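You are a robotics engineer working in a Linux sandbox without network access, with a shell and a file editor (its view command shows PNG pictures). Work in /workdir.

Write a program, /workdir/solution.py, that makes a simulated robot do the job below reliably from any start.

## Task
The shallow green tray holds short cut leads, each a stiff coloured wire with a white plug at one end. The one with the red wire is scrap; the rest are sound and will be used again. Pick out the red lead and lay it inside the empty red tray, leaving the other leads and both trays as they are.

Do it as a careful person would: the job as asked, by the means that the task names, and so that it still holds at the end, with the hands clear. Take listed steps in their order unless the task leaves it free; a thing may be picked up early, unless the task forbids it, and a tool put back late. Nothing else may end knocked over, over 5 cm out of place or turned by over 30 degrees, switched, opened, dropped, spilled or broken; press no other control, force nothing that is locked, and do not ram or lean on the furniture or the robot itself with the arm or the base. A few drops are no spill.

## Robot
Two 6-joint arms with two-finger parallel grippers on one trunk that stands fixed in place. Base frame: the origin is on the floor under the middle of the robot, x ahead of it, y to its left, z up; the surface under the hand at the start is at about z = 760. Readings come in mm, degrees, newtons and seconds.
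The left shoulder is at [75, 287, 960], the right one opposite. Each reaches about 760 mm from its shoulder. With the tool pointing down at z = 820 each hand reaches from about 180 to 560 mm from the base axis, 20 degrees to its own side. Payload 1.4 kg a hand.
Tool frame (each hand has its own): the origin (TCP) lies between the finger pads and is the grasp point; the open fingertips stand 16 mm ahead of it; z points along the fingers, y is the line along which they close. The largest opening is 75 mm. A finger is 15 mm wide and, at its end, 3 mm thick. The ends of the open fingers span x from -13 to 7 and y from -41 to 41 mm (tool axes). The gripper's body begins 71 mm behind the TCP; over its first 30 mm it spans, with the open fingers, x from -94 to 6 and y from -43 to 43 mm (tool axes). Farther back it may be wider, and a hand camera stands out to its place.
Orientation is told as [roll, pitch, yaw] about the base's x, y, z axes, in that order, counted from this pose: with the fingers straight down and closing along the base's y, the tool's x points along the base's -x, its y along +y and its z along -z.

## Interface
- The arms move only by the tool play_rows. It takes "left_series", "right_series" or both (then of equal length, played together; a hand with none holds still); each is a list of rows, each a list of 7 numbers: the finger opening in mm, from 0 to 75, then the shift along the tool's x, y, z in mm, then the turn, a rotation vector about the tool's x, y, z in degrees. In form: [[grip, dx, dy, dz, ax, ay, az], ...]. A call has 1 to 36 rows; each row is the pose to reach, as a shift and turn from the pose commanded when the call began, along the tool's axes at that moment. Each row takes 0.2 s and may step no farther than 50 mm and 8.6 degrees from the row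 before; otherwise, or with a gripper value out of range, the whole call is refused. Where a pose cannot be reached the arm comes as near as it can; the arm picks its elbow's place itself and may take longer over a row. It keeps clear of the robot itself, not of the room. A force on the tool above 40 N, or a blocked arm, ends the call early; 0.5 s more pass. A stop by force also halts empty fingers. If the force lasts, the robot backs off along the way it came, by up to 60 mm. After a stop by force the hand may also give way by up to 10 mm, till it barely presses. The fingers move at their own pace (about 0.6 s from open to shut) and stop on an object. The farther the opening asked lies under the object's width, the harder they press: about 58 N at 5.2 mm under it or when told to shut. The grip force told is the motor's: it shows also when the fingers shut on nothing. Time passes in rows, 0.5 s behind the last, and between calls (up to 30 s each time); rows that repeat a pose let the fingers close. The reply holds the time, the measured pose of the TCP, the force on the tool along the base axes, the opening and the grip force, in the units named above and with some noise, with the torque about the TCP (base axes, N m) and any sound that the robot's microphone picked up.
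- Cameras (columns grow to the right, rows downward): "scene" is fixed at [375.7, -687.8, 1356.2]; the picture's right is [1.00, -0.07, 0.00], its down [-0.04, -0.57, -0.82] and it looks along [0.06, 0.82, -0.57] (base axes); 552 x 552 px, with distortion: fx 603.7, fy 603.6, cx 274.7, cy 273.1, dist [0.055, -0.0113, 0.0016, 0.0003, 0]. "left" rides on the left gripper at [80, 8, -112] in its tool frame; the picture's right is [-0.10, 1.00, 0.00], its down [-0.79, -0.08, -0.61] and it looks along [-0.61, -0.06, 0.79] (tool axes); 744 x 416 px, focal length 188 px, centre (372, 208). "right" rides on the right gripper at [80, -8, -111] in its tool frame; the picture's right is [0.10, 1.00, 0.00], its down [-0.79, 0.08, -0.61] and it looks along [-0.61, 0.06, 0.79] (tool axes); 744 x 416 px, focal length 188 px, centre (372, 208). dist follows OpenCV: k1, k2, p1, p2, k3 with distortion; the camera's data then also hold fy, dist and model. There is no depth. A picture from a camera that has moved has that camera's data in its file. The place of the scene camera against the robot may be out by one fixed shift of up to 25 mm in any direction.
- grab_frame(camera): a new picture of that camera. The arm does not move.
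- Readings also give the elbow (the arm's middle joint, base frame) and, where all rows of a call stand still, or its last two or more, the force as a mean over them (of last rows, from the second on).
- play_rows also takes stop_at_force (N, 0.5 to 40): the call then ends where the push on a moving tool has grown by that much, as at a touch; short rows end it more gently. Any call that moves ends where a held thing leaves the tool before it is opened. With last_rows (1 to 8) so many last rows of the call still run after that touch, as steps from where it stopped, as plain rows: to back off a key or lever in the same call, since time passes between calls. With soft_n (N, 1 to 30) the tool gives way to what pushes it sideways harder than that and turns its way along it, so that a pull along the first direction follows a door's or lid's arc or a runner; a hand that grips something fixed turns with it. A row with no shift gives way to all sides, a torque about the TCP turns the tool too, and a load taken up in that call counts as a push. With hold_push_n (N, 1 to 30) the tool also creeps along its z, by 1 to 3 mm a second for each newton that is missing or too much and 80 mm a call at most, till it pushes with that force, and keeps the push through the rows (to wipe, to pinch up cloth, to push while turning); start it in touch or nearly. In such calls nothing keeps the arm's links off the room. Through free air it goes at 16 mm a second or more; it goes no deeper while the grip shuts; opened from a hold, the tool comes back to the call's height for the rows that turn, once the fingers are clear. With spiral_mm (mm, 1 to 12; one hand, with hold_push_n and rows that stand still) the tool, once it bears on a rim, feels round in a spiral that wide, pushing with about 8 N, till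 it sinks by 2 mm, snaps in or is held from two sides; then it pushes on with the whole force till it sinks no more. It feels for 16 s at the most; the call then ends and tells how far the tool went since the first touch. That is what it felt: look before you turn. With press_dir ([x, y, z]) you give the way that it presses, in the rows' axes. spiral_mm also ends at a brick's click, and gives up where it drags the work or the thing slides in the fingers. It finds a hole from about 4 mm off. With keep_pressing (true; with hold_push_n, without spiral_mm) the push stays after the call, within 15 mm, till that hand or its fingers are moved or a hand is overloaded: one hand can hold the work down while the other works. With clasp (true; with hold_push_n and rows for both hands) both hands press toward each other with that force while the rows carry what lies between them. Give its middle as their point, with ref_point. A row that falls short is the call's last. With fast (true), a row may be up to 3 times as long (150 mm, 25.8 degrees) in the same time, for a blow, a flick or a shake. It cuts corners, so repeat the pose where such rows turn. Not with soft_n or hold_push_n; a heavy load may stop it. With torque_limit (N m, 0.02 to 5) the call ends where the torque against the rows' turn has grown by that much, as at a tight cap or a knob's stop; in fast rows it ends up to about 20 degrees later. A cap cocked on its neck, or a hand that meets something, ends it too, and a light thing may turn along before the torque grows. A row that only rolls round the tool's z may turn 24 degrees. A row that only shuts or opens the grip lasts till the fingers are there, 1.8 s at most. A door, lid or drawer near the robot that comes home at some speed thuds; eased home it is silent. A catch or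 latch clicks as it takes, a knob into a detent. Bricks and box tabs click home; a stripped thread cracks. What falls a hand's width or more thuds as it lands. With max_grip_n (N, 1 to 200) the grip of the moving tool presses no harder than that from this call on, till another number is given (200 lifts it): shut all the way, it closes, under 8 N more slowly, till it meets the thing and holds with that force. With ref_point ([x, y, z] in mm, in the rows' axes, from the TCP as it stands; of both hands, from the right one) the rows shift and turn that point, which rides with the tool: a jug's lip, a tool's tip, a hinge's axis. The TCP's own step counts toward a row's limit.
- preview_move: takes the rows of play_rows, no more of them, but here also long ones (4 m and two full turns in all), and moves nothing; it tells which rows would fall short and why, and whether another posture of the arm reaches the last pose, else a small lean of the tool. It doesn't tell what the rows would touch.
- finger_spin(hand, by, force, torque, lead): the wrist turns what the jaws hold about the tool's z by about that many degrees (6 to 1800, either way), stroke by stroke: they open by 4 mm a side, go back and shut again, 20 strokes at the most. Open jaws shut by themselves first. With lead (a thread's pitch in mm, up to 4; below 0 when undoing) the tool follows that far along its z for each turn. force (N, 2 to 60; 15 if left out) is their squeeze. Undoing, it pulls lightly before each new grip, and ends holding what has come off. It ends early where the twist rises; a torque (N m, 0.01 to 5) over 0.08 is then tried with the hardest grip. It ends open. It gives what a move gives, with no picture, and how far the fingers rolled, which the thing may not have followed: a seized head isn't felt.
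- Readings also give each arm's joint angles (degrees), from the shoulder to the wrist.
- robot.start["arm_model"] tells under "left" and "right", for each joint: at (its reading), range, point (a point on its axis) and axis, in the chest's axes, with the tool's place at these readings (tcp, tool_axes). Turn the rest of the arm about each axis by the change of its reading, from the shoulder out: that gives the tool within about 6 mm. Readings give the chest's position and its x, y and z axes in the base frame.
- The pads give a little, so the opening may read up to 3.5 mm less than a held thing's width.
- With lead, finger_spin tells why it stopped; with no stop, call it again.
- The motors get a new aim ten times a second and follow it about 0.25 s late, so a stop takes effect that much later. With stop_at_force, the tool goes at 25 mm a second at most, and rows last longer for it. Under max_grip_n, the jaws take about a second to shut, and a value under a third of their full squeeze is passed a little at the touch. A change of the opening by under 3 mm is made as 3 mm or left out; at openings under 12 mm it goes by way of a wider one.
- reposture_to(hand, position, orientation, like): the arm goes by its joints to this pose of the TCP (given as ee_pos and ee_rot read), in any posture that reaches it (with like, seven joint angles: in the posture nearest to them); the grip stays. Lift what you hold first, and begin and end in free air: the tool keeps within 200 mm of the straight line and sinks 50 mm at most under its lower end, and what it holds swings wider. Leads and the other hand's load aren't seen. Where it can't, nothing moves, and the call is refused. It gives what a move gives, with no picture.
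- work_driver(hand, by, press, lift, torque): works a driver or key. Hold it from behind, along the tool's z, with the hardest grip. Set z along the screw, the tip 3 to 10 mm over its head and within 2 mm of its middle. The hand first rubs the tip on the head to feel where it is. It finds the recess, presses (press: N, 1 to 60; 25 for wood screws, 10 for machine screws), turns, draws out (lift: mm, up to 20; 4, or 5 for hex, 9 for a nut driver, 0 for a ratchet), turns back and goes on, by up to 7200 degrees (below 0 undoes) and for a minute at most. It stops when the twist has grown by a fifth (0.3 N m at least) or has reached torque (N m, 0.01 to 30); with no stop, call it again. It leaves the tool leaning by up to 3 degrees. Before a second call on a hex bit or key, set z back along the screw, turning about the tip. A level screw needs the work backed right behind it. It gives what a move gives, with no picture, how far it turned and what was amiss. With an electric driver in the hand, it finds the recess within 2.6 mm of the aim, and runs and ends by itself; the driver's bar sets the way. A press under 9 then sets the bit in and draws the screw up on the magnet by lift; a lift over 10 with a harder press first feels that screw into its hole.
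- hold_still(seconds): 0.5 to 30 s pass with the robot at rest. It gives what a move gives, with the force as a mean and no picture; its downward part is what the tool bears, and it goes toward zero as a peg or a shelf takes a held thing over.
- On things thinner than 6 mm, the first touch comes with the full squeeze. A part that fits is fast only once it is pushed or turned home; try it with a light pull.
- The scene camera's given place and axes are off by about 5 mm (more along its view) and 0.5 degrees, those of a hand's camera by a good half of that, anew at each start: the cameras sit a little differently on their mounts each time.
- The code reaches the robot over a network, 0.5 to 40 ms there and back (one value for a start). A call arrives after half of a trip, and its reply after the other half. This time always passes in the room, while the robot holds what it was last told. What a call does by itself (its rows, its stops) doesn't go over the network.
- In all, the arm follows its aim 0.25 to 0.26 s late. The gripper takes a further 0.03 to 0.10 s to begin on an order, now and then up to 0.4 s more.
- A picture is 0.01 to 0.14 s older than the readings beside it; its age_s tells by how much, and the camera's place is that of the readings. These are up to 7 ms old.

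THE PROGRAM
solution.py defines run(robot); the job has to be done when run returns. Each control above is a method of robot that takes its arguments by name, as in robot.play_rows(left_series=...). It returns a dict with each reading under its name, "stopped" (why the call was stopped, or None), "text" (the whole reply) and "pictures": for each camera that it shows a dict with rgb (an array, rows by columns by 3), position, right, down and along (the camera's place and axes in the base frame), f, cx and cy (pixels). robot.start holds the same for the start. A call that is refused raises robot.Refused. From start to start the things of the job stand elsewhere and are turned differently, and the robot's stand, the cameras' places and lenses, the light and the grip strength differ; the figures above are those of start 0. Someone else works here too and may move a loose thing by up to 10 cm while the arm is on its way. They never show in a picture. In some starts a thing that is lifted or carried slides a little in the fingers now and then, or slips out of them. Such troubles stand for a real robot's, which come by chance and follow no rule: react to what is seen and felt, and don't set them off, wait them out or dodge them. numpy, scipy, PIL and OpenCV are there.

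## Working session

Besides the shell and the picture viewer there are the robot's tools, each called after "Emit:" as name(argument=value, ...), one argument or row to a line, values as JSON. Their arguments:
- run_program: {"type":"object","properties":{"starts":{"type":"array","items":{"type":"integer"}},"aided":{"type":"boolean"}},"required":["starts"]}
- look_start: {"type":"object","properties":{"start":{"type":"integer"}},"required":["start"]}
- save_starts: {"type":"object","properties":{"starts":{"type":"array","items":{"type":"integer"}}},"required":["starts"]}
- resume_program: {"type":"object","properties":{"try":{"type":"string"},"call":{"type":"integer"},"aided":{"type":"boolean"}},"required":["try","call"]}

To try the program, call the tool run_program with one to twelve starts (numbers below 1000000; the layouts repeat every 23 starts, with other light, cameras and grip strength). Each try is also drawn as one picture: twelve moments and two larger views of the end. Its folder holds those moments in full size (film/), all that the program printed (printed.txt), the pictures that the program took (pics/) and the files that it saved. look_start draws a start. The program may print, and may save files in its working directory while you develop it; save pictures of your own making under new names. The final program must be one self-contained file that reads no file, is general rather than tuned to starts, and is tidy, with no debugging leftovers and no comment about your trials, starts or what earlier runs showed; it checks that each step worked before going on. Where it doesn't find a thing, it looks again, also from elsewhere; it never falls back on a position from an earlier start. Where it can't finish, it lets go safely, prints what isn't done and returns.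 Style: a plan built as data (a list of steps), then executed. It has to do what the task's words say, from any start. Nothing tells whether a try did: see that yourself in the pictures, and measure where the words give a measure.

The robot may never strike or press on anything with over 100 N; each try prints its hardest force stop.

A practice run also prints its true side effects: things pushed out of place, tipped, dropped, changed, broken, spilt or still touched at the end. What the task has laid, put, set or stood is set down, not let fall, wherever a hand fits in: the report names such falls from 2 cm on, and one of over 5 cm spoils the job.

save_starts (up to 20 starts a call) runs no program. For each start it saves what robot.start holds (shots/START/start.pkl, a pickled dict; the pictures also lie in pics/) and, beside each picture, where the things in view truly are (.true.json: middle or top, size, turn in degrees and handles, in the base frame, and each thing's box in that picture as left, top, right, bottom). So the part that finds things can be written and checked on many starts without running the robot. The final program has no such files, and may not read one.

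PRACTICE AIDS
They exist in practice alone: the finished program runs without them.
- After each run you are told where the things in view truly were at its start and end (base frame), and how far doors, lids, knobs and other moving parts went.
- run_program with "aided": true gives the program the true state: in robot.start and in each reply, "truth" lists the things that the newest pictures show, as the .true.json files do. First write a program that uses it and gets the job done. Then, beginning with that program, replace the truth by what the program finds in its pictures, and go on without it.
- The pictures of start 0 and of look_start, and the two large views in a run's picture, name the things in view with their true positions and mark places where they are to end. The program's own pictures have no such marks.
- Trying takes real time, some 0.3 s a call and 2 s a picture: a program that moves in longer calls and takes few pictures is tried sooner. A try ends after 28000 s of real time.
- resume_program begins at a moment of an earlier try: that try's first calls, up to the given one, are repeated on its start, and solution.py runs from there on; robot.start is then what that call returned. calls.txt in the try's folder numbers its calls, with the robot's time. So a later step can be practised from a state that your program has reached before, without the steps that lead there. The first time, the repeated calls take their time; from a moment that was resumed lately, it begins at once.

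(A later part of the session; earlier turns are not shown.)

```bash
cd /workdir && sed -n 420,1100p main.py
```

```text
    ahead = [wire_points(range(35, 85, 5)) + aside * LEFT for aside in range(-8, 9)]
    return sample(view.redness(0.2, 0.4), view.project(lead(ahead))).max() > 0.3


def find_lead(view, expected=None):
    """The red lead's pose, as if it lay level, or None."""
    guesses = lead_guesses(view) + ([(expected, 0.8)] if expected else [])
    found = []
    for guess, match in guesses:
        lead, score = fit_lead(view, guess)
        as_before = expected is not None and np.linalg.norm(lead.at - expected.at) < 50
        found.append((match * score * lead_shows(view, lead) * (1.4 if as_before else 1), lead))
    quality, lead = max(found, key=lambda entry: entry[0], default=(0, None))
    print("  lead quality", round(quality, 2))  # DEV
    return lead if quality > 0.2 else None


def true_lie(view, trays, lead):
    """The pose that can rest among the trays and looks from this view like the level `lead`."""
    def gap(first, second):
        return np.abs(first(LEAD_CORNERS) - second(LEAD_CORNERS))[:, 2].max()

    poses = [resting(trays, lead)]
    if gap(poses[0], lead) > 6:
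        sight = lead.at - view.pose.at
        normal = np.cross(sight, lead.axes[:, 0])
        for rise, angle in itertools.product(range(-4, 46, 4), range(-24, 60, 3)):
            ahead = turn(*angle * normal / np.linalg.norm(normal)) @ lead.axes[:, 0]
            yaw, pitch = np.degrees([np.arctan2(ahead[1], ahead[0]), np.arcsin(ahead[2])])
            seen = Pose(lead.at + sight * rise / sight[2], turn(z=yaw) @ turn(y=-pitch))
            rests = resting(trays, seen)
            if gap(seen, rests) < 6 and all(gap(rests, other) > 4 for other in poses):
                poses.append(rests)
    fits = [fit_lead(view, pose) for pose in poses]
    print("  lie", [(round(p.at[2] - 772), round(np.degrees(np.arcsin(p.axes[2, 0]))), round(score, 2)) for p, score in fits])  # DEV
    return max(fits, key=lambda fit: fit[1])[0]


# ---------------------------------------------------------------- the arms

class Arm:
    """One arm. Poses given to and by its methods are true ones, as far as its camera has told."""

    def __init__(self, robot, hand):
        self.robot, self.hand = robot, hand
        self.side = 1 if hand == "left" else -1
        self.reply = robot.start
        self.grip = min(self.gap, WIDE)
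        self.error = np.zeros(3)            # height, roll and pitch that the readings miss
        self.offsets = []                   # measurements of the camera's place on its mount
        model = robot.start["arm_model"][hand]
        joints = np.array(model["point"]) + robot.start["chest position"]
        tool = Pose(np.add(model["tcp"], robot.start["chest position"]), np.transpose(model["tool_axes"]))
        self.base = np.r_[joints[0, :2], joints[1, 2]]
        self.shoulder_out = np.linalg.norm(joints[1] - self.base)
        self.length = np.linalg.norm(joints[3] - joints[1]) + np.linalg.norm(joints[4] - joints[3])
        self.wrist_link = (joints[4] - joints[5]) @ -tool.axes[:, 2]
        self.wrist = tool.inverse()(joints[4]) + self.wrist_link * UP

    @property
    def gap(self):
        return self.reply[self.hand + "_finger_gap"]

    @property
    def reading(self):
        angles = Rotation.from_euler("xyz", self.reply[self.hand + "_ee_rot"], degrees=True)
        return Pose(self.reply[self.hand + "_ee_pos"], angles.as_matrix() @ FINGERS_DOWN)

    @property
    def pose(self):
        return levelling(self.error, self.reading.at) @ self.reading

    def spare_reach(self, places, axes):
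        """How much farther the arm could stretch with the tool at these places."""
        axes = turn(*self.error[1:]).T @ axes
        wrist = places - self.error[0] * UP + axes @ self.wrist - self.base
        out = np.hypot(wrist[..., 0], wrist[..., 1])
        lean = np.arctan2(wrist[..., :2] @ axes[:2, 2] / out, -axes[2, 2])
        return self.length - np.hypot(out - self.shoulder_out - self.wrist_link * np.sin(lean),
                                      wrist[..., 2] + self.wrist_link * np.cos(lean))

    def row(self, goal, share=1.0):
        way = self.pose.inverse() @ goal
        return [self.grip, *(share * np.r_[way.at, Rotation.from_matrix(way.axes).as_rotvec(degrees=True)]).tolist()]

    def rows_to(self, goal, step):
        way = self.row(goal)
        count = int(np.clip(np.ceil(max(np.linalg.norm(way[1:4]) / step, np.linalg.norm(way[4:]) / 6)), 1, 35))
        return [self.row(goal, min(index / count, 1)) for index in range(1, count + 2)]

    def can_reach(self, *poses):
        preview = self.robot.preview_move(**{self.hand + "_series": [self.row(pose) for pose in poses]})
        return "would fall short" not in preview["text"]

    def play(self, rows, **options):
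        try:
            self.reply = self.robot.play_rows(**{self.hand + "_series": rows}, **options)
        except self.robot.Refused as refusal:
            raise Trouble(f"the {self.hand} arm refused a move ({refusal})") from None
        return self.reply["stopped"]

    def move(self, goal, step=30.0, within=20.0):
        """Go straight to `goal` through free air."""
        for _ in range(3):
            stopped = self.play(self.rows_to(goal, step))
            if stopped:
                raise Trouble(f"the {self.hand} arm was stopped ({stopped})")
            if np.linalg.norm(self.pose.at - goal.at) < within:
                return
        if np.linalg.norm(self.pose.at - goal.at) > max(within, 12):
            raise Trouble(f"the {self.hand} arm fell short of its goal")

    def lower(self, goal, within):
        """Go slowly down to `goal`, or till something is in the way; returns the height that is left."""
        stalls = 0
        for _ in range(6):
            before = self.pose.at[2]
            self.play(self.rows_to(goal, 5.0), stop_at_force=GUARD_FORCE)
            left = self.pose.at[2] - goal.at[2]
            print("  lower", (self.pose.at - goal.at).round(1), self.reply[self.hand + "_ft_force"])  # DEV
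            stalls += before - self.pose.at[2] < 1
            if left < within or stalls > (left < 7):
                break
        return left

    def set_grip(self, opening, **options):
        self.grip = opening
        self.play([[opening, 0, 0, 0, 0, 0, 0]] * 4, **options)

    def rise(self, z):
        """Go up to z, if the tool is lower, and a little back where the arm is stretched."""
        goal = self.pose.shifted((z - self.pose.at[2]) * UP)
        if self.pose.at[2] < z:
            self.move(self.pulled_in(goal, 2), step=15.0)

    def pulled_in(self, goal, spare):
        """`goal`, drawn back along x till the arm has this much reach to spare."""
        places = goal.at - np.outer(np.arange(0, 400, 4), AHEAD)
        return Pose(places[np.argmax(self.spare_reach(places, goal.axes) > spare)], goal.axes)

    def stand_over(self, point):
        """Go to where the camera overlooks this point, high above everything."""
        self.rise(CARRY_HEIGHT + 40)
        self.grip = WIDE
        self.move(self.pulled_in(leaning((*point[:2], LOOK_HEIGHT), LOOK_TILT), 15))

    def park(self):
        self.rise(LOOK_HEIGHT - 20)
        place = PARK * (1, self.side, 1)
        if self.pose.at[0] > place[0] + 160:
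            self.move(leaning(place + 60 * AHEAD, LOOK_TILT), step=40.0, within=60.0)
        self.move(leaning(place, 0), step=40.0)

    def look(self):
        """A picture from the hand camera, placed against the fingers but not yet levelled."""
        view = View(self.robot.grab_frame(camera=self.hand)["pictures"][self.hand])
        if self.gap > WIDE - 5:
            offset, score = camera_offset(view, self.reading, self.gap)
            if score > 0.45:
                self.offsets.append(offset)
        offset = np.median(self.offsets, 0) if self.offsets else np.zeros(3)
        return view.moved(Pose(self.reading.axes @ offset))


# ---------------------------------------------------------------- grasping and placing

def grasp(lead, grip):
    """The tool's pose for this grip."""
    return leaning(lead(grip.tip), grip.tilt, lead.yaw) @ Pose(-FINGERTIP)


def finger_points(opening):
    """Points along the edges of both fingers (tool frame)."""
    edges = [(FINGER_OUTLINE[2], FINGER_OUTLINE[4]), (FINGER_OUTLINE[4], FINGER_ROOT[0]), (FINGER_OUTLINE[1], FINGER_ROOT[1])]
    finger = np.vstack([np.linspace(*edge, 12) for edge in edges]) + opening / 2 * LEFT
    return np.vstack([finger, finger * (1, -1, 1)])


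def camera_is_clear(trays, cameras):
    lowest = np.maximum(skyline(trays, cameras, CAMERA_RADIUS + 15), TABLE + GREEN.height)
    return cameras[..., 2] - CAMERA_RADIUS > lowest + 5


def hover(lead):
    return lead.shifted(lead.level().axes @ HOVER)


Placing = namedtuple("Placing", "merit lead")


def best_placing(arm, trays, hold):
    """Where in the red tray to lay the lead, held with the tool at `hold` in its frame, or None.

    Weighs room from the walls against the arm's spare reach, and prefers the lead level."""
    tray, room = trays[RED], RED.half - TRAY_RIM
    spots = np.array([*itertools.product(np.arange(-room[0], room[0], 4), np.arange(-room[1], room[1], 4), [0])])
    footprint = np.vstack([LEAD_CORNERS, PLUG_CORNERS + HOVER * AHEAD])
    fingers = hold(finger_points(NARROW))
    best = Placing(-np.inf, None)
    for pitch, roll, yaw in itertools.product(PITCHES, ROLLS, YAWS):
        cost = 0.4 * pitch + 0.04 * pitch ** 2 + 0.1 * abs(roll) + 0.008 * roll ** 2 + 0.03 * abs(yaw)
        if -cost < best.merit:
            continue
        axes = turn(z=yaw) @ turn(y=-pitch) @ turn(x=roll)
        height = TRAY_FLOOR - (np.vstack([LEAD_CORNERS, hold(FINGERTIP)]) @ axes[2]).min()
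        low = fingers[fingers @ axes[2] + height < RED.height + 6]
        outline = (np.vstack([footprint @ turn(z=yaw).T, low @ axes.T]) @ tray.axes)[:, :2]
        clear = np.minimum(room - spots[:, :2] - outline.max(0), room + spots[:, :2] + outline.min(0)).min(1)
        plugs, clear = tray(spots[clear > 4] + height * UP), clear[clear > 4]
        tool = Pose((0, 0, 0), axes) @ hold
        spare = np.minimum(*(arm.spare_reach(plugs + tool.at + way, tool.axes) for way in (0, turn(z=yaw) @ HOVER)))
        merit = -40 * np.exp(-clear / 12) - 30 * np.exp(-spare / 12) - cost
        merit[(spare < 1) | ~camera_is_clear(trays, plugs + tool(CAMERA))] = -np.inf
        if len(merit) and merit.max() > best.merit:
            best = Placing(merit.max(), Pose(plugs[merit.argmax()], axes))
    return best if best.lead else None


def grip_options(arm, trays, lead, grips):
    """The first of `grips` that has room between the walls, at each tilt that works, best for the red tray first."""
    def works(grip, margin):
        tool = grasp(lead, grip)
        fingers = tool(finger_points(grip.opening))
        has_room = (np.maximum(fingers[:, 2], TABLE + TRAY_FLOOR) >= skyline(trays, fingers, margin)).all()
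        return has_room and camera_is_clear(trays, tool(CAMERA)) and arm.spare_reach(tool.at + 30 * UP, tool.axes) > 3

    def merit(grip):
        placing = best_placing(arm, trays, lead.inverse() @ grasp(lead, grip))
        return placing.merit - 0.012 * (grip.tilt - 20) ** 2 if placing else -200 - abs(grip.tilt - 20)

    for margin, grip in itertools.product((5, 2, -1), grips):
        options = [option for option in (grip._replace(tilt=tilt) for tilt in TILTS) if works(option, margin)]
        if options:
            print("  margin", margin, [option.tilt for option in options])  # DEV
            return sorted(options, key=merit, reverse=True)
    return []


# ---------------------------------------------------------------- the job

class Job:
    """What is known so far, and the steps of the plan."""

    def __init__(self, robot):
        self.robot = robot
        self.arms = [Arm(robot, hand) for hand in ("left", "right")]
        self.arm = None
        self.too_short = None   # the arm that last failed to reach
        self.trays = {}
        self.lead = None        # where the lead lies, or lay before it was picked up
        self.home = None        # where the lead was first found
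        self.grip = None
        self.tried = set()      # the tips of the grips tried on the lead as it lies
        self.hold = None        # the tool's pose in the lead's frame while the lead is held
        self.goal = None        # where the held lead is to be laid
        self.done = False

    # Looking

    def scene_view(self):
        """A scene picture, corrected by the trays that it shows."""
        view = View(self.robot.grab_frame(camera="scene")["pictures"]["scene"])
        error, doubt = np.zeros(3), (12, 0.3, 0.3)
        for kind in (RED, GREEN, BLUE):
            seen = find_tray(view, kind, view.pose.at, error, doubt)
            print("  scene", kind.name, seen and (seen.tray.at[:2].round(), round(seen.tray.yaw), round(seen.score, 2)))  # DEV
            if seen:
                self.trays[kind], error, doubt = seen.tray, seen.error, (0.1, 0.01, 0.01)
        return view.moved(levelling(error, view.pose.at))

    def hand_view(self, *kinds):
        """A hand picture, levelled against the first of these trays that it shows, and that tray's kind."""
        arm = self.arm
        view = arm.look()
        for kind in kinds:
            seen = find_tray(view, kind, arm.reading.at, arm.error, (6, 3, 3), self.trays.get(kind))
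            print("  hand", kind.name, seen and (seen.tray.at[:2].round(), round(seen.tray.yaw), seen.error.round(1), round(seen.score, 2)))  # DEV
            if seen:
                # A small shift is the cameras' disagreement, which the other trays share.
                shift = seen.tray.at - self.trays.get(kind, seen.tray).at
                if np.linalg.norm(shift) < 45:
                    self.trays = {other: tray.shifted(shift) for other, tray in self.trays.items()}
                self.trays[kind], arm.error = seen.tray, seen.error
                break
        else:
            kind = None
        return view.moved(levelling(arm.error, arm.reading.at)), kind

    def lookouts(self):
        """Views of the bench, from one place after another."""
        yield self.scene_view()
        for arm in self.arms:
            arm.park()
        yield self.scene_view()
        for self.arm in self.arms:
            for x, kinds in ((300, (GREEN, RED)), (500, (RED, GREEN))):
                self.arm.stand_over((x, 80 * self.arm.side))
                yield self.hand_view(*kinds)[0]
            self.arm.park()

    def locate_lead(self):
        """Find the lead anew with the hand camera; returns how far it is from where it was thought."""
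        in_red = depth_inside(RED, self.trays[RED], self.lead.at) > -60
        view, _ = self.hand_view(*((RED, GREEN) if in_red else (GREEN, RED)))
        lead = find_lead(view, self.lead)
        if lead is None:
            raise Trouble("the hand camera does not see the red lead")
        before, self.lead = self.lead, true_lie(view, self.trays, lead)
        print("  lead", self.lead.at.round(1), round(self.lead.yaw, 1))  # DEV
        return np.linalg.norm(self.lead.at - before.at)

    def out_of_reach(self, what):
        self.too_short = self.arm
        return Trouble(f"{what} is out of the {self.arm.hand} arm's reach")

    # The steps

    def survey(self):
        self.lead = None
        for view in self.lookouts():
            self.lead = find_lead(view) or self.lead
            print("  seen lead", self.lead and (self.lead.at.round(), round(self.lead.yaw)))  # DEV
            if self.lead and RED in self.trays:
                return
        raise Trouble("the red lead or the red tray is not to be seen")

    def make_room(self):
        idle, self.arm = sorted(self.arms, key=lambda arm: (arm is not self.too_short, arm.side * self.trays[RED].at[1]))
        idle.park()

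    def inspect(self):
        for _ in range(3):
            self.arm.stand_over(self.lead.at)
            if self.locate_lead() < 50:
                self.home = self.home or self.lead
                self.done = lies_in(RED, self.trays[RED], self.lead)
                return
        raise Trouble("the red lead is not where it was seen")

    def plan_grasp(self):
        options = grip_options(self.arm, self.trays, self.lead, [grip for grip in GRIPS if grip.tip not in self.tried])
        for self.grip in options:
            tool = grasp(self.lead, self.grip)
            if self.arm.can_reach(tool.shifted(30 * UP), tool, tool.shifted(-10 * AHEAD - 5 * UP)):
                print("  choose", self.arm.hand, self.grip)  # DEV
                return
        self.tried = self.tried | {self.grip.tip} if options else set()
        raise self.out_of_reach("the lead")

    def line_up(self):
        self.arm.grip = self.grip.opening
        height = 60
        for _ in range(8):
            self.arm.move(self.arm.pulled_in(grasp(self.lead, self.grip).shifted(height * UP), 0), step=15.0)
            if self.locate_lead() > 35:
                raise Trouble("the red lead is not where it was seen")
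            along, across, _ = (self.arm.pose.at - grasp(self.lead, self.grip).at) @ self.lead.level().axes
            print("  miss", round(along, 1), round(across, 1))  # DEV
            if height < 60 and abs(along) < 6 and abs(across) < 2.5:
                return
            height = 26 if np.hypot(along, across) < 18 else 60
        raise Trouble("the fingers would not line up with the lead")

    def take(self):
        self.tried.add(self.grip.tip)
        tool = grasp(self.lead, self.grip)
        if self.arm.lower(tool, within=1.5) > 7:
            raise Trouble("something is under the fingers")
        if not wire_is_red(self.hand_view()[0], self.lead):
            raise Trouble("no red wire is between the fingers")
        self.arm.set_grip(SHUT, max_grip_n=GRIP_FORCE)
        print("  gap", self.arm.gap, self.arm.reply[self.arm.hand + "_finger_force"])  # DEV
        hold = self.lead.inverse() @ Pose(self.arm.pose.at, tool.axes)
        self.hold = Pose(hold.at * (1, 0, 1), hold.axes)    # the fingers centre the lead sideways
        self.check_grip()

    def holding(self):
        return self.arm is not None and self.arm.grip == SHUT and -4.5 < self.arm.gap - self.grip.width < 3.5

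    def check_grip(self):
        if not self.holding():
            raise Trouble("the lead is not between the fingers")

    def carry_to(self, lead, **options):
        self.arm.move(self.arm.pulled_in(lead @ self.hold, 0), **options)
        self.check_grip()

    def carry_over(self, spot, axes, **options):
        """Carry the lead to where its plug is above `spot` and all of it is higher than the trays."""
        hanging = -(LEAD_CORNERS @ axes[2]).min()
        self.carry_to(Pose((*spot[:2], CARRY_HEIGHT + hanging), axes), step=20.0, **options)

    def lift(self):
        self.carry_over(self.lead.at, self.lead.axes, within=7.0)
        self.tried.clear()

    def choose_goal(self):
        placing = best_placing(self.arm, self.trays, self.hold)
        print("  placing", placing and (round(placing.merit, 1), placing.lead.at.round(), Rotation.from_matrix(placing.lead.axes).as_euler("ZYX", degrees=True).round()))  # DEV
        self.goal = placing and placing.lead

    def carry(self):
        self.choose_goal()
        lookout = hover(self.goal or Pose(self.trays[RED].at - 55 * AHEAD, turn(z=-self.lead.yaw) @ self.lead.axes))
        # Straight ahead first, so as not to pass over the sound leads.
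        self.carry_over((lookout.at[0], self.lead.at[1]), self.lead.axes)
        self.carry_over(lookout.at, lookout.axes)
        planned_for = None
        for _ in range(4):
            if not self.hand_view(RED)[1]:
                raise Trouble("the hand camera does not see the red tray")
            tray = self.trays[RED]
            if planned_for is None or np.linalg.norm(tray.at - planned_for.at) > 6:
                self.choose_goal()
                if self.goal is None:
                    raise self.out_of_reach("the red tray")
            else:
                self.goal = self.goal.shifted(tray.at - planned_for.at)
                if np.hypot(*(self.arm.pose.at - (hover(self.goal) @ self.hold).at)[:2]) < 8:
                    return
            planned_for = tray
            self.carry_to(hover(self.goal), step=15.0)
        raise Trouble("the lead would not line up over the red tray")

    def set_down(self):
        left = self.arm.lower((self.goal @ self.hold).shifted(-3 * UP), within=6.0)
        self.check_grip()
        if left > 15:
            raise Trouble("the lead does not get down to the tray's floor")

    def let_go(self):
        self.arm.set_grip(NARROW - 3)
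        self.lead = Pose((*self.goal.at[:2], TABLE + TRAY_FLOOR + PLUG[2]), self.goal.level().axes)
        self.arm.move(self.arm.pulled_in(hover(self.goal) @ self.hold, 0), step=12.0)

    def confirm(self):
        self.inspect()
        if not self.done:
            raise Trouble("the lead does not lie wholly inside the red tray")

    def put_back(self, place):
        """Set a held lead down at this place, pitched as it was taken."""
        if not self.holding():
            return
        lead = resting({}, place).shifted(TRAY_FLOOR * UP)
        lead = Pose(lead.at, turn(z=place.yaw - self.lead.yaw) @ self.lead.axes)
        self.arm.rise(CARRY_HEIGHT + 20)
        self.carry_over(lead.at, lead.axes)
        if self.arm.lower(lead @ self.hold, within=4.0) > 15:
            raise Trouble("the lead does not get down there")
        self.arm.set_grip(self.grip.opening)

    def back_off(self):
        if self.arm is None:
            return
        if self.arm.grip == SHUT:
            self.arm.set_grip(self.grip.opening)
        self.arm.park()


PLAN = [
    ("find the red lead and the red tray", Job.survey),
    ("choose an arm and move the other aside", Job.make_room),
    ("look at the lead from above", Job.inspect),
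    ("plan the grasp", Job.plan_grasp),
    ("line the fingers up with the lead", Job.line_up),
    ("take the lead", Job.take),
    ("lift the lead out", Job.lift),
    ("carry it over the red tray", Job.carry),
    ("set it down", Job.set_down),
    ("let go", Job.let_go),
    ("see that it lies in the red tray", Job.confirm),
]


# After each attempt; every one of these is tried, whatever became of the one before.
TIDY_UP = [
    ("put the lead back in its own place", lambda job: job.put_back(job.home)),
    ("put the lead back where it lay", lambda job: job.put_back(job.lead)),
    ("get the hand clear", Job.back_off),
]


def perform(job, name, step):
    """Do one step; returns whether it worked."""
    print("--", name, max(arm.reply["time_s"] for arm in job.arms))  # DEV
    try:
        step(job)
    except Trouble as trouble:
        print(f"Could not {name}: {trouble}.")
        return False
    return True


def run(robot):
    job = Job(robot)
    for _ in range(ATTEMPTS):
        for name, step in PLAN:
            if not perform(job, name, step) or job.done:
                break
        for name, step in TIDY_UP:
            perform(job, name, step)
        if job.done:
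            print("Done: the red lead lies in the red tray.")
            return
    print("Not done: the red lead is not in the red tray.")
```

```bash
cd /workdir && cat dev/build.sh && cat dev/faults.py && cat dev/torture.py && cat dev/faults.json dev/torture.json && ls . dev && cat dev/sheet.py
```

```text
cd /workdir
if [ "$1" = final ]; then grep -v '# DEV$' main.py > solution.py
elif [ -n "$1" ]; then (cat main.py; echo "_FAULTS = $(cat dev/$1.json)"; cat dev/$1.py dev/recorder.py) > solution.py
else cat main.py dev/recorder.py > solution.py; fi
python3 -c "import solution"


# ---- practice-only fault injection, chosen by dev/faults.json (inlined below)
import os, re
_START = int((re.findall(r"start(\d+)", os.getcwd()) or [-1])[-1])
_FAULT = _FAULTS.get(str(_START), {})
_fired = set()
def _once(key):
    if key in _FAULT and key not in _fired:
        _fired.add(key); print("  ! fault", key, _FAULT[key]); return True
def _drop(job, share, goal, step):
    arm = job.arm
    rows = arm.rows_to(goal, step); n = max(1, int(round(share * len(rows))))
    rows = [list(r) for r in rows[:n + 2]]
    while len(rows) < n + 2: rows.append(list(rows[-1]))
    for r in rows[n - 1:]: r[0] = 28
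    arm.play(rows); arm.set_grip(SHUT)
    raise Trouble("dropped on purpose")
_carry_to = Job.carry_to
def _faulty_carry_to(job, lead, **options):
    job._n = getattr(job, "_n", 0) + 1
    if "drop" in _FAULT and job._n == _FAULT["drop"][0] and _once("drop"):
        _drop(job, _FAULT["drop"][1], job.arm.pulled_in(lead @ job.hold, 0), options.get("step", 20))
    return _carry_to(job, lead, **options)
Job.carry_to = _faulty_carry_to
def _wrap(step):
    def wrapped(job):
        name = step.__name__
        if _once("lead@" + name): job.lead = job.lead.shifted((*_FAULT["lead@" + name], 0))
        if _once("red@" + name): job.trays[RED] = job.trays[RED].shifted((*_FAULT["red@" + name], 0))
        if _once("fail@" + name): raise Trouble("failed on purpose")
        if _once("put@" + name):
            dx, dy, dz, yaw, pitch, roll = _FAULT["put@" + name]
            lead = Pose(job.lead.at + (dx, dy, dz), turn(z=yaw) @ turn(y=-pitch) @ turn(x=roll))
            _carry_to(job, Pose((*lead.at[:2], max(CARRY_HEIGHT, lead.at[2])), lead.axes), step=20.0)
            job.arm.lower(lead @ job.hold, within=4); job.arm.set_grip(28); job.arm.rise(CARRY_HEIGHT + 30); job.arm.set_grip(SHUT)
            raise Trouble("put down on purpose")
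        step(job)
        if job.done and _once("redo"): job.done = False
    return wrapped
PLAN = [(name, _wrap(step)) for name, step in PLAN]


# ---- practice-only: drop the lead again and again, and put it home after each recovery
import os, re
_START = int((re.findall(r"start(\d+)", os.getcwd()) or [-1])[-1])
_SHARES = list(_FAULTS.get(str(_START), []))
ATTEMPTS = 8 + 4 * len(_SHARES)
_state = dict(home=None, dropped=False, tries=0)
def _truth(job):
    t = job.robot.grab_frame(camera="scene").get("truth") or [{}]
    return [t[0].get(k) for k in ("centre", "yaw", "tilt")]
_carry = Job.carry
def _torture_carry(job):
    arm = job.arm
    if _state["home"] is None: _state["home"] = job.lead
    if _state["dropped"]:
        _state["dropped"] = False
        print("  ! recovered after", _state["tries"], "attempts", job.grip.tip, job.grip.tilt)
        if _SHARES:
            raise Trouble("HOME")
    if not _SHARES: return _carry(job)
    dx = _SHARES.pop(0)
    goal = Pose((job.lead.at[0] + dx + 25, job.lead.at[1], CARRY_HEIGHT + 8), job.lead.axes)
    rows = arm.rows_to(arm.pulled_in(goal @ job.hold, 0), 20.0)
    for r in rows[-4:]: r[0] = 28
    arm.play(rows); arm.set_grip(SHUT)
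    _state.update(dropped=True, tries=0)
    print("  ! drop at", dx, _truth(job))
    raise Trouble("HOME")
def _wrap(step):
    def wrapped(job):
        if step is Job.survey: _state["tries"] += 1
        (_torture_carry if step is Job.carry else step)(job)
        if job.done and _SHARES: job.done = False; print("  ! in red tray")
    return wrapped
PLAN = [(name, _wrap(step)) for name, step in PLAN]
{"61": {"drop": [1, 0.9]},
 "63": {"drop": [2, 0.25]},
 "64": {"drop": [2, 0.5]},
 "65": {"drop": [2, 0.7]},
 "66": {"drop": [3, 1.0], "redo": 1},
 "67": {"lead@line_up": [10, 90], "red@carry": [-60, 80]},
 "68": {"fail@set_down": 1}}
{"69": [130, 145, 160], "75": [145, 175, 200], "76": [150, 135, 165], "80": [140, 155, 190]}
.:
dev
main.py
pics
runs
shots
solution.py
start0

dev:
build.sh
cache.py
cache2.py
calls.py
core.py
d1.pkl
drops.pkl
explore_reach.py
faults.json
faults.py
feat.py
hands.png
kin.py
mainA.py
main_v1.py
main_v2.py
main_v3.py
recorder.py
sheet.png
sheet.py
sheet0.png
sheet1.png
t1.py
t10.py
t11.py
t12.py
t13.py
t14.py
t15.py
t16.py
t17.py
t18.py
t19.py
t2.py
t20.py
t21.py
t22.py
t23.py
t3.py
t4.py
t5.py
t6.py
t7.py
t8.py
t9.py
tips.py
torture.json
torture.py
truth.txt
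v.png
views.py
zoom.png
import sys,glob,cv2,numpy as np,os
run=sys.argv[1]; 
fs=sorted(f for f in glob.glob(run+'/pics/*.png') if 'scene' not in f and '/000_' not in f)
if len(sys.argv)>2: fs=[f for f in fs if any(os.path.basename(f).startswith('%03d'%int(a)) for a in sys.argv[2:])]
ims=[]
for f in fs:
    im=cv2.imread(f)[40:340,172:572].copy(); cv2.putText(im,os.path.basename(f)[:3],(5,20),0,0.7,(0,255,255),2); ims.append(im)
n=4 if len(ims)>6 else 3
while len(ims)%n: ims.append(np.zeros_like(ims[0]))
cv2.imwrite('dev/sheet.png',np.vstack([np.hstack(ims[i:i+n]) for i in range(0,len(ims),n)]))
```

```bash
cd /workdir && cp main.py dev/main_v4.py && sh dev/build.sh && tail -40 solution.py && cat dev/calls.py && ls runs | tail -20
```

```text
        return False
    return True


def run(robot):
    job = Job(robot)
    for _ in range(ATTEMPTS):
        for name, step in PLAN:
            if not perform(job, name, step) or job.done:
                break
        for name, step in TIDY_UP:
            perform(job, name, step)
        if job.done:
            print("Done: the red lead lies in the red tray.")
            return
    print("Not done: the red lead is not in the red tray.")


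class _Recorder:
    def __init__(self, robot):
        self._r, self.start, self.Refused, self.log = robot, robot.start, robot.Refused, [("start", {}, dict(robot.start))]
    def __getattr__(self, name):
        def call(**kw):
            r = getattr(self._r, name)(**kw)
            self.log.append((name, kw, dict(r)))
            odd = [l for l in r["text"].split("\n") if not l.startswith(("left_", "right_", "time_s", "chest", "taken")) and "joints allow" not in l]
            if (odd or r["stopped"]) and name != "preview_move": print("  ! call", len(self.log) - 1, " | ".join(odd) or r["stopped"])
            return r
        return call
_run = run
def run(robot):
    import pickle, io, contextlib, traceback
    rec = _Recorder(robot); buf = io.StringIO(); buf.write(__import__("os").getcwd() + "\n")
    np.set_printoptions(suppress=True, linewidth=200, legacy="1.25")
    try:
        with contextlib.redirect_stdout(buf): _run(rec)
    except Exception: buf.write(traceback.format_exc()); print(traceback.format_exc()[-400:])
    open("trace.txt", "w").write(buf.getvalue())
    pickle.dump(rec.log, open("log.pkl", "wb"))
    print("\n".join(l[:130] for l in buf.getvalue().split("\n") if l.startswith(("Could", "Done", "Not", "  !")) and "HOME" not in l and "approached as far" not in l))
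import sys,pickle,numpy as np
np.set_printoptions(suppress=True,precision=1,linewidth=200,legacy='1.25')
L=pickle.load(open(sys.argv[1]+'/log.pkl','rb'))
a,b=(int(sys.argv[2]),int(sys.argv[3])) if len(sys.argv)>2 else (1,999)
for i,(n,kw,r) in enumerate(L):
    if not a<=i<=b: continue
    if n=='grab_frame': print(i,'frame',kw['camera']); continue
    h='left' if 'left_series' in kw else 'right'
    if n!='play_rows': print(i,n,r['text'][:300]); continue
    s=kw[h+'_series']
    print(i,h[0],'t',r['time_s'],len(s),np.array(s[-1]),'->',np.array(r[h+'_ee_pos']),np.array(r[h+'_ee_rot']),'F',np.array(r[h+'_ft_force']),'g',r[h+'_finger_gap'],'STOP' if r['stopped'] else '',{k:v for k,v in kw.items() if 'series' not in k} or '')
009_start54
009_start55
009_start57
009_start58
009_start59
010_start61
011_start63
011_start64
011_start65
011_start66
011_start67
011_start68
012_start69
012_start75
012_start76
012_start80
013_start69
013_start75
013_start76
013_start80
```

Emit:
run_program(
  starts=[100,98,102,106,93,97,108,94],
)

```text
start 100: the program ran to its end; ended at 50 s after 29 calls; force stops 0; side effects: none; picture: runs/014_start100/film.png
truly, at the start (base frame, mm): stiff lead middle [500.0, 139.0, 772.0], turned 0.0 degrees; red reject tray top [765.0, 151.0, 764.0], turned 100.0 degrees; stiff lead middle [495.0, 203.0, 772.0], turned 0.0 degrees; stiff lead middle [505.0, 226.0, 772.0], turned 0.0 degrees; crimped lead middle [500.0, 179.0, 772.0], turned 0.0 degrees; crimped lead middle [500.0, 99.0, 772.0], turned 0.0 degrees; crimped lead tray middle [500.0, 139.0, 770.0], turned 0.0 degrees; stiff lead middle [508.0, 75.0, 772.0], turned 0.0 degrees; stiff lead middle [500.0, 52.0, 772.0], turned 0.0 degrees; gearbox casting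 middle [506.0, 413.0, 809.0], turned 87.0 degrees; gearbox casting middle [596.0, 410.0, 809.0], turned 84.0 degrees; gearbox casting middle [507.0, 498.0, 809.0], turned 93.0 degrees; gearbox casting middle [594.0, 497.0, 809.0], turned 85.0 degrees; tray middle [550.0, 539.0, 782.0], turned 90.0 degrees; gearbox casting middle [505.0, 582.0, 809.0], turned 86.0 degrees
truly, at the end (base frame, mm): stiff lead middle [767.0, 186.0, 772.0], turned -1.0 degrees; red reject tray top [765.0, 151.0, 764.0], turned 100.0 degrees; gearbox casting middle [506.0, 413.0, 809.0], turned 87.0 degrees; stiff lead middle [505.0, 226.0, 772.0], turned 0.0 degrees; stiff lead middle [495.0, 203.0, 772.0], turned 0.0 degrees; crimped lead middle [500.0, 179.0, 772.0], turned 0.0 degrees; gearbox casting middle [507.0, 498.0, 809.0], turned 93.0 degrees; crimped lead middle [500.0, 99.0, 772.0], turned 0.0 degrees; crimped lead tray middle [500.0, 139.0, 770.0], turned 0.0 degrees; gearbox casting middle [596.0, 410.0, 809.0], turned 84.0 degrees; gearbox casting middle [505.0, 582.0, 809.0], turned 86.0 degrees; stiff lead middle [508.0, 75.0, 772.0], turned 0.0 degrees; gearbox casting middle [594.0, 497.0, 809.0], turned 85.0 degrees; stiff lead middle [500.0, 52.0, 772.0], turned 0.0 degrees; tray middle [550.0, 539.0, 782.0], turned 90.0 degrees
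Done: the red lead lies in the red tray.

start 98: the program ran to its end; ended at 51 s after 30 calls; force stops 0; side effects: none; picture: runs/014_start98/film.png
truly, at the start (base frame, mm): stiff lead middle [450.0, 47.0, 772.0], turned 0.0 degrees; red reject tray top [721.0, 11.0, 764.0], turned 90.0 degrees; stiff lead middle [445.0, 111.0, 772.0], turned 0.0 degrees; stiff lead middle [455.0, 134.0, 772.0], turned 0.0 degrees; crimped lead middle [450.0, 87.0, 772.0], turned 0.0 degrees; stiff lead middle [450.0, -40.0, 772.0], turned 0.0 degrees; stiff lead middle [458.0, -17.0, 772.0], turned 0.0 degrees; crimped lead middle [450.0, 7.0, 772.0], turned 0.0 degrees; crimped lead tray middle [450.0, 47.0, 770.0], turned 0.0 degrees; gearbox casting middle [456.0, 321.0, 809.0], turned 87.0 degrees; gearbox casting middle [546.0, 318.0, 809.0], turned 84.0 degrees; gearbox casting middle [457.0, 406.0, 809.0], turned 93.0 degrees; gearbox casting middle [544.0, 405.0, 809.0], turned 85.0 degrees; tray middle [500.0, 447.0, 782.0], turned 90.0 degrees; gearbox casting middle [455.0, 490.0, 809.0], turned 86.0 degrees
truly, at the end (base frame, mm): stiff lead middle [730.0, 45.0, 772.0], turned -11.0 degrees; red reject tray top [721.0, 11.0, 764.0], turned 90.0 degrees; gearbox casting middle [456.0, 321.0, 809.0], turned 87.0 degrees; gearbox casting middle [457.0, 406.0, 809.0], turned 93.0 degrees; gearbox casting middle [455.0, 490.0, 809.0], turned 86.0 degrees; gearbox casting middle [546.0, 318.0, 809.0], turned 84.0 degrees; tray middle [500.0, 447.0, 782.0], turned 90.0 degrees; stiff lead middle [455.0, 134.0, 772.0], turned 0.0 degrees; gearbox casting middle [544.0, 405.0, 809.0], turned 85.0 degrees; stiff lead middle [445.0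, 111.0, 772.0], turned 0.0 degrees; crimped lead middle [450.0, 87.0, 772.0], turned 0.0 degrees; gearbox casting middle [546.0, 489.0, 809.0], turned 90.0 degrees; stiff lead middle [450.0, -40.0, 772.0], turned 0.0 degrees; gearbox casting middle [545.0, 574.0, 809.0], turned 95.0 degrees; crimped lead tray middle [450.0, 47.0, 770.0], turned 0.0 degrees; stiff lead middle [458.0, -17.0, 772.0], turned 0.0 degrees
Done: the red lead lies in the red tray.

start 102: the program ran to its end; ended at 51 s after 28 calls; force stops 0; side effects: none; picture: runs/014_start102/film.png
truly, at the start (base frame, mm): stiff lead middle [457.0, 50.0, 772.0], turned 0.0 degrees; red reject tray top [743.0, 72.0, 764.0], turned 106.0 degrees; stiff lead middle [457.0, -37.0, 772.0], turned 0.0 degrees; stiff lead middle [462.0, 137.0, 772.0], turned 0.0 degrees; stiff lead middle [452.0, 114.0, 772.0], turned 0.0 degrees; stiff lead middle [465.0, -14.0, 772.0], turned 0.0 degrees; gearbox casting middle [463.0, 324.0, 809.0], turned 87.0 degrees; crimped lead middle [457.0, 10.0, 772.0], turned 0.0 degrees; crimped lead middle [457.0, 90.0, 772.0], turned 0.0 degrees; crimped lead tray middle [457.0, 50.0, 770.0], turned 0.0 degrees; gearbox casting middle [464.0, 409.0, 809.0], turned 93.0 degrees; gearbox casting middle [553.0, 321.0, 809.0], turned 84.0 degrees; gearbox casting middle [551.0, 408.0, 809.0], turned 85.0 degrees; gearbox casting middle [462.0, 493.0, 809.0], turned 86.0 degrees; tray middle [507.0, 450.0, 782.0], turned 90.0 degrees; gearbox casting middle [553.0, 492.0, 809.0], turned 90.0 degrees
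truly, at the end (base frame, mm): stiff lead middle [749.0, 105.0, 772.0], turned 1.0 degrees; red reject tray top [743.0, 72.0, 764.0], turned 106.0 degrees; gearbox casting middle [463.0, 324.0, 809.0], turned 87.0 degrees; gearbox casting middle [464.0, 409.0, 809.0], turned 93.0 degrees; gearbox casting middle [462.0, 493.0, 809.0], turned 86.0 degrees; stiff lead middle [462.0, 137.0, 772.0], turned 0.0 degrees; gearbox casting middle [553.0, 321.0, 809.0], turned 84.0 degrees; tray middle [507.0, 450.0, 782.0], turned 90.0 degrees; gearbox casting middle [551.0, 408.0, 809.0], turned 85.0 degrees; stiff lead middle [452.0, 114.0, 772.0], turned 0.0 degrees; gearbox casting middle [464.0, 578.0, 809.0], turned 85.0 degrees; crimped lead middle [457.0, 90.0, 772.0], turned 0.0 degrees; gearbox casting middle [553.0, 492.0, 809.0], turned 90.0 degrees; stiff lead middle [457.0, -37.0, 772.0], turned 0.0 degrees; crimped lead tray middle [457.0, 50.0, 770.0], turned 0.0 degrees; gearbox casting middle [552.0, 577.0, 809.0], turned 95.0 degrees
Done: the red lead lies in the red tray.

start 106: the program ran to its end; ended at 52 s after 31 calls; force stops 0; side effects: none; picture: runs/014_start106/film.png
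truly, at the start (base frame, mm): stiff lead middle [480.0, 0.0, 772.0], turned 0.0 degrees; red reject tray top [700.0, 0.0, 764.0], turned 90.0 degrees; stiff lead middle [480.0, -87.0, 772.0], turned 0.0 degrees; stiff lead middle [488.0, -64.0, 772.0], turned 0.0 degrees; crimped lead middle [480.0, -40.0, 772.0], turned 0.0 degrees; stiff lead middle [475.0, 64.0, 772.0], turned 0.0 degrees; stiff lead middle [485.0, 87.0, 772.0], turned 0.0 degrees; crimped lead middle [480.0, 40.0, 772.0], turned 0.0 degrees; crimped lead tray middle [480.0, 0.0, 770.0], turned 0.0 degrees; gearbox casting middle [486.0, 274.0, 809.0], turned 87.0 degrees; gearbox casting middle [487.0, 359.0, 809.0], turned 93.0 degrees; gearbox casting middle [576.0, 271.0, 809.0], turned 84.0 degrees; gearbox casting middle [574.0, 358.0, 809.0], turned 85.0 degrees; gearbox casting middle [485.0, 443.0, 809.0], turned 86.0 degrees; tray middle [530.0, 400.0, 782.0], turned 90.0 degrees; gearbox casting middle [576.0, 442.0, 809.0], turned 90.0 degrees
truly, at the end (base frame, mm): stiff lead middle [710.0, 37.0, 772.0], turned -8.0 degrees; red reject tray top [700.0, 0.0, 764.0], turned 90.0 degrees; gearbox casting middle [487.0, 359.0, 809.0], turned 93.0 degrees; gearbox casting middle [486.0, 274.0, 809.0], turned 87.0 degrees; gearbox casting middle [485.0, 443.0, 809.0], turned 86.0 degrees; gearbox casting middle [487.0, 528.0, 809.0], turned 85.0 degrees; tray middle [530.0, 400.0, 782.0], turned 90.0 degrees; gearbox casting middle [574.0, 358.0, 809.0], turned 85.0 degrees; gearbox casting middle [576.0, 271.0, 809.0], turned 84.0 degrees; stiff lead middle [480.0, -87.0, 772.0], turned 0.0 degrees; gearbox casting middle [576.0, 442.0, 809.0], turned 90.0 degrees; stiff lead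 middle [485.0, 87.0, 772.0], turned 0.0 degrees; stiff lead middle [475.0, 64.0, 772.0], turned 0.0 degrees; stiff lead middle [488.0, -64.0, 772.0], turned 0.0 degrees; crimped lead middle [480.0, -40.0, 772.0], turned 0.0 degrees; gearbox casting middle [575.0, 527.0, 809.0], turned 95.0 degrees
Done: the red lead lies in the red tray.

start 93: the program ran to its end; ended at 53 s after 35 calls; force stops 0; side effects: none; picture: runs/014_start93/film.png
truly, at the start (base frame, mm): stiff lead middle [364.0, 50.0, 772.0], turned 0.0 degrees; red reject tray top [673.0, 66.0, 764.0], turned 48.0 degrees; stiff lead middle [364.0, -37.0, 772.0], turned 0.0 degrees; stiff lead middle [369.0, 137.0, 772.0], turned 0.0 degrees; stiff lead middle [372.0, -14.0, 772.0], turned 0.0 degrees; stiff lead middle [359.0, 114.0, 772.0], turned 0.0 degrees; crimped lead middle [364.0, 90.0, 772.0], turned 0.0 degrees; crimped lead middle [364.0, 10.0, 772.0], turned 0.0 degrees; gearbox casting middle [370.0, 324.0, 809.0], turned 87.0 degrees; crimped lead tray middle [364.0, 50.0, 770.0], turned 0.0 degrees; gearbox casting middle [460.0, 321.0, 809.0], turned 84.0 degrees; gearbox casting middle [371.0, 409.0, 809.0], turned 93.0 degrees; gearbox casting middle [458.0, 408.0, 809.0], turned 85.0 degrees; tray middle [414.0, 450.0, 782.0], turned 90.0 degrees; gearbox casting middle [369.0, 493.0, 809.0], turned 86.0 degrees; gearbox casting middle [460.0, 492.0, 809.0], turned 90.0 degrees
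truly, at the end (base frame, mm): stiff lead middle [683.0, 57.0, 772.0], turned 48.0 degrees; red reject tray top [672.0, 66.0, 764.0], turned 48.0 degrees; gearbox casting middle [370.0, 324.0, 809.0], turned 87.0 degrees; gearbox casting middle [371.0, 409.0, 809.0], turned 93.0 degrees; gearbox casting middle [369.0, 493.0, 809.0], turned 86.0 degrees; gearbox casting middle [460.0, 321.0, 809.0], turned 84.0 degrees; gearbox casting middle [458.0, 408.0, 809.0], turned 85.0 degrees; tray middle [414.0, 450.0, 782.0], turned 90.0 degrees; stiff lead middle [369.0, 137.0, 772.0], turned 0.0 degrees; gearbox casting middle [460.0, 492.0, 809.0], turned 90.0 degrees; gearbox casting middle [371.0, 578.0, 809.0], turned 85.0 degrees; stiff lead middle [359.0, 114.0, 772.0], turned 0.0 degrees; crimped lead middle [364.0, 90.0, 772.0], turned 0.0 degrees; gearbox casting middle [459.0, 577.0, 809.0], turned 95.0 degrees; stiff lead middle [364.0, -37.0, 772.0], turned 0.0 degrees; crimped lead tray middle [364.0, 50.0, 770.0], turned 0.0 degrees
Done: the red lead lies in the red tray.

start 97: the program ran to its end; ended at 51 s after 34 calls; force stops 0; side effects: none; picture: runs/014_start97/film.png
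truly, at the start (base frame, mm): stiff lead middle [319.0, 0.0, 772.0], turned 0.0 degrees; red reject tray top [590.0, -32.0, 764.0], turned -95.0 degrees; stiff lead middle [324.0, 87.0, 772.0], turned 0.0 degrees; stiff lead middle [319.0, -87.0, 772.0], turned 0.0 degrees; stiff lead middle [314.0, 64.0, 772.0], turned 0.0 degrees; stiff lead middle [327.0, -64.0, 772.0], turned 0.0 degrees; crimped lead middle [319.0, 40.0, 772.0], turned 0.0 degrees; crimped lead middle [319.0, -40.0, 772.0], turned 0.0 degrees; gearbox casting middle [325.0, 274.0, 809.0], turned 87.0 degrees; crimped lead tray middle [319.0, 0.0, 770.0], turned 0.0 degrees; gearbox casting middle [415.0, 271.0, 809.0], turned 84.0 degrees; gearbox casting middle [326.0, 359.0, 809.0], turned 93.0 degrees; gearbox casting middle [413.0, 358.0, 809.0], turned 85.0 degrees; tray middle [369.0, 400.0, 782.0], turned 90.0 degrees; red reject tray middle [590.0, -32.0, 782.0], turned -95.0 degrees; gearbox casting middle [324.0, 443.0, 809.0], turned 86.0 degrees
truly, at the end (base frame, mm): stiff lead middle [599.0, -47.0, 772.0], turned 43.0 degrees; red reject tray top [590.0, -32.0, 764.0], turned -95.0 degrees; gearbox casting middle [326.0, 359.0, 809.0], turned 93.0 degrees; gearbox casting middle [325.0, 274.0, 809.0], turned 87.0 degrees; gearbox casting middle [324.0, 443.0, 809.0], turned 86.0 degrees; gearbox casting middle [413.0, 358.0, 809.0], turned 85.0 degrees; tray middle [369.0, 400.0, 782.0], turned 90.0 degrees; gearbox casting middle [415.0, 271.0, 809.0], turned 84.0 degrees; gearbox casting middle [415.0, 442.0, 809.0], turned 90.0 degrees; gearbox casting middle [326.0, 528.0, 809.0], turned 85.0 degrees; gearbox casting middle [414.0, 527.0, 809.0], turned 95.0 degrees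; stiff lead middle [324.0, 87.0, 772.0], turned 0.0 degrees; stiff lead middle [319.0, -87.0, 772.0], turned 0.0 degrees; stiff lead middle [314.0, 64.0, 772.0], turned 0.0 degrees; stiff lead middle [327.0, -64.0, 772.0], turned 0.0 degrees; crimped lead middle [319.0, 40.0, 772.0], turned 0.0 degrees
Done: the red lead lies in the red tray.

start 108: the program ran to its end; ended at 50 s after 34 calls; force stops 0; side effects: none; picture: runs/014_start108/film.png
truly, at the start (base frame, mm): stiff lead middle [349.0, -50.0, 772.0], turned 0.0 degrees; red reject tray top [613.0, -74.0, 764.0], turned -57.0 degrees; stiff lead middle [354.0, 37.0, 772.0], turned 0.0 degrees; stiff lead middle [344.0, 14.0, 772.0], turned 0.0 degrees; gearbox casting middle [355.0, 224.0, 809.0], turned 87.0 degrees; crimped lead middle [349.0, -10.0, 772.0], turned 0.0 degrees; stiff lead middle [349.0, -137.0, 772.0], turned 0.0 degrees; stiff lead middle [357.0, -114.0, 772.0], turned 0.0 degrees; crimped lead middle [349.0, -90.0, 772.0], turned 0.0 degrees; crimped lead tray middle [349.0, -50.0, 770.0], turned 0.0 degrees; gearbox casting middle [445.0, 221.0, 809.0], turned 84.0 degrees; gearbox casting middle [356.0, 309.0, 809.0], turned 93.0 degrees; gearbox casting middle [443.0, 308.0, 809.0], turned 85.0 degrees; tray middle [399.0, 350.0, 782.0], turned 90.0 degrees; gearbox casting middle [354.0, 393.0, 809.0], turned 86.0 degrees; gearbox casting middle [445.0, 392.0, 809.0], turned 90.0 degrees
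truly, at the end (base frame, mm): stiff lead middle [624.0, -65.0, 772.0], turned -37.0 degrees; red reject tray top [613.0, -74.0, 764.0], turned -57.0 degrees; gearbox casting middle [356.0, 309.0, 809.0], turned 93.0 degrees; gearbox casting middle [354.0, 393.0, 809.0], turned 86.0 degrees; gearbox casting middle [355.0, 224.0, 809.0], turned 87.0 degrees; gearbox casting middle [356.0, 478.0, 809.0], turned 85.0 degrees; tray middle [399.0, 350.0, 782.0], turned 90.0 degrees; gearbox casting middle [443.0, 308.0, 809.0], turned 85.0 degrees; gearbox casting middle [445.0, 392.0, 809.0], turned 90.0 degrees; gearbox casting middle [445.0, 221.0, 809.0], turned 84.0 degrees; gearbox casting middle [444.0, 477.0, 809.0], turned 95.0 degrees; stiff lead middle [349.0, -137.0, 772.0], turned 0.0 degrees; stiff lead middle [357.0, -114.0, 772.0], turned 0.0 degrees; crimped lead middle [349.0, -90.0, 772.0], turned 0.0 degrees; stiff lead middle [354.0, 37.0, 772.0], turned 0.0 degrees; crimped lead tray middle [349.0, -50.0, 770.0], turned 0.0 degrees
Done: the red lead lies in the red tray.

start 94: the program ran to its end; ended at 50 s after 35 calls; force stops 0; side effects: none; picture: runs/014_start94/film.png
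truly, at the start (base frame, mm): stiff lead middle [368.0, 0.0, 772.0], turned 0.0 degrees; red reject tray top [642.0, -21.0, 764.0], turned -5.0 degrees; stiff lead middle [368.0, -87.0, 772.0], turned 0.0 degrees; stiff lead middle [376.0, -64.0, 772.0], turned 0.0 degrees; crimped lead middle [368.0, -40.0, 772.0], turned 0.0 degrees; crimped lead tray middle [368.0, 0.0, 770.0], turned 0.0 degrees; gearbox casting middle [374.0, 274.0, 809.0], turned 87.0 degrees; stiff lead middle [373.0, 87.0, 772.0], turned 0.0 degrees; crimped lead middle [368.0, 40.0, 772.0], turned 0.0 degrees; stiff lead middle [363.0, 64.0, 772.0], turned 0.0 degrees; gearbox casting middle [464.0, 271.0, 809.0], turned 84.0 degrees; gearbox casting middle [375.0, 359.0, 809.0], turned 93.0 degrees; gearbox casting middle [462.0, 358.0, 809.0], turned 85.0 degrees; tray middle [418.0, 400.0, 782.0], turned 90.0 degrees; gearbox casting middle [373.0, 443.0, 809.0], turned 86.0 degrees; gearbox casting middle [464.0, 442.0, 809.0], turned 90.0 degrees
truly, at the end (base frame, mm): stiff lead middle [649.0, -41.0, 772.0], turned -13.0 degrees; red reject tray top [642.0, -21.0, 764.0], turned -5.0 degrees; gearbox casting middle [375.0, 359.0, 809.0], turned 93.0 degrees; gearbox casting middle [374.0, 274.0, 809.0], turned 87.0 degrees; gearbox casting middle [373.0, 443.0, 809.0], turned 86.0 degrees; gearbox casting middle [462.0, 358.0, 809.0], turned 85.0 degrees; tray middle [418.0, 400.0, 782.0], turned 90.0 degrees; gearbox casting middle [464.0, 271.0, 809.0], turned 84.0 degrees; gearbox casting middle [375.0, 528.0, 809.0], turned 85.0 degrees; gearbox casting middle [464.0, 442.0, 809.0], turned 90.0 degrees; gearbox casting middle [463.0, 527.0, 809.0], turned 95.0 degrees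; stiff lead middle [373.0, 87.0, 772.0], turned 0.0 degrees; stiff lead middle [368.0, -87.0, 772.0], turned 0.0 degrees; stiff lead middle [363.0, 64.0, 772.0], turned 0.0 degrees; stiff lead middle [376.0, -64.0, 772.0], turned 0.0 degrees; crimped lead middle [368.0, 40.0, 772.0], turned 0.0 degrees
Done: the red lead lies in the red tray.
```

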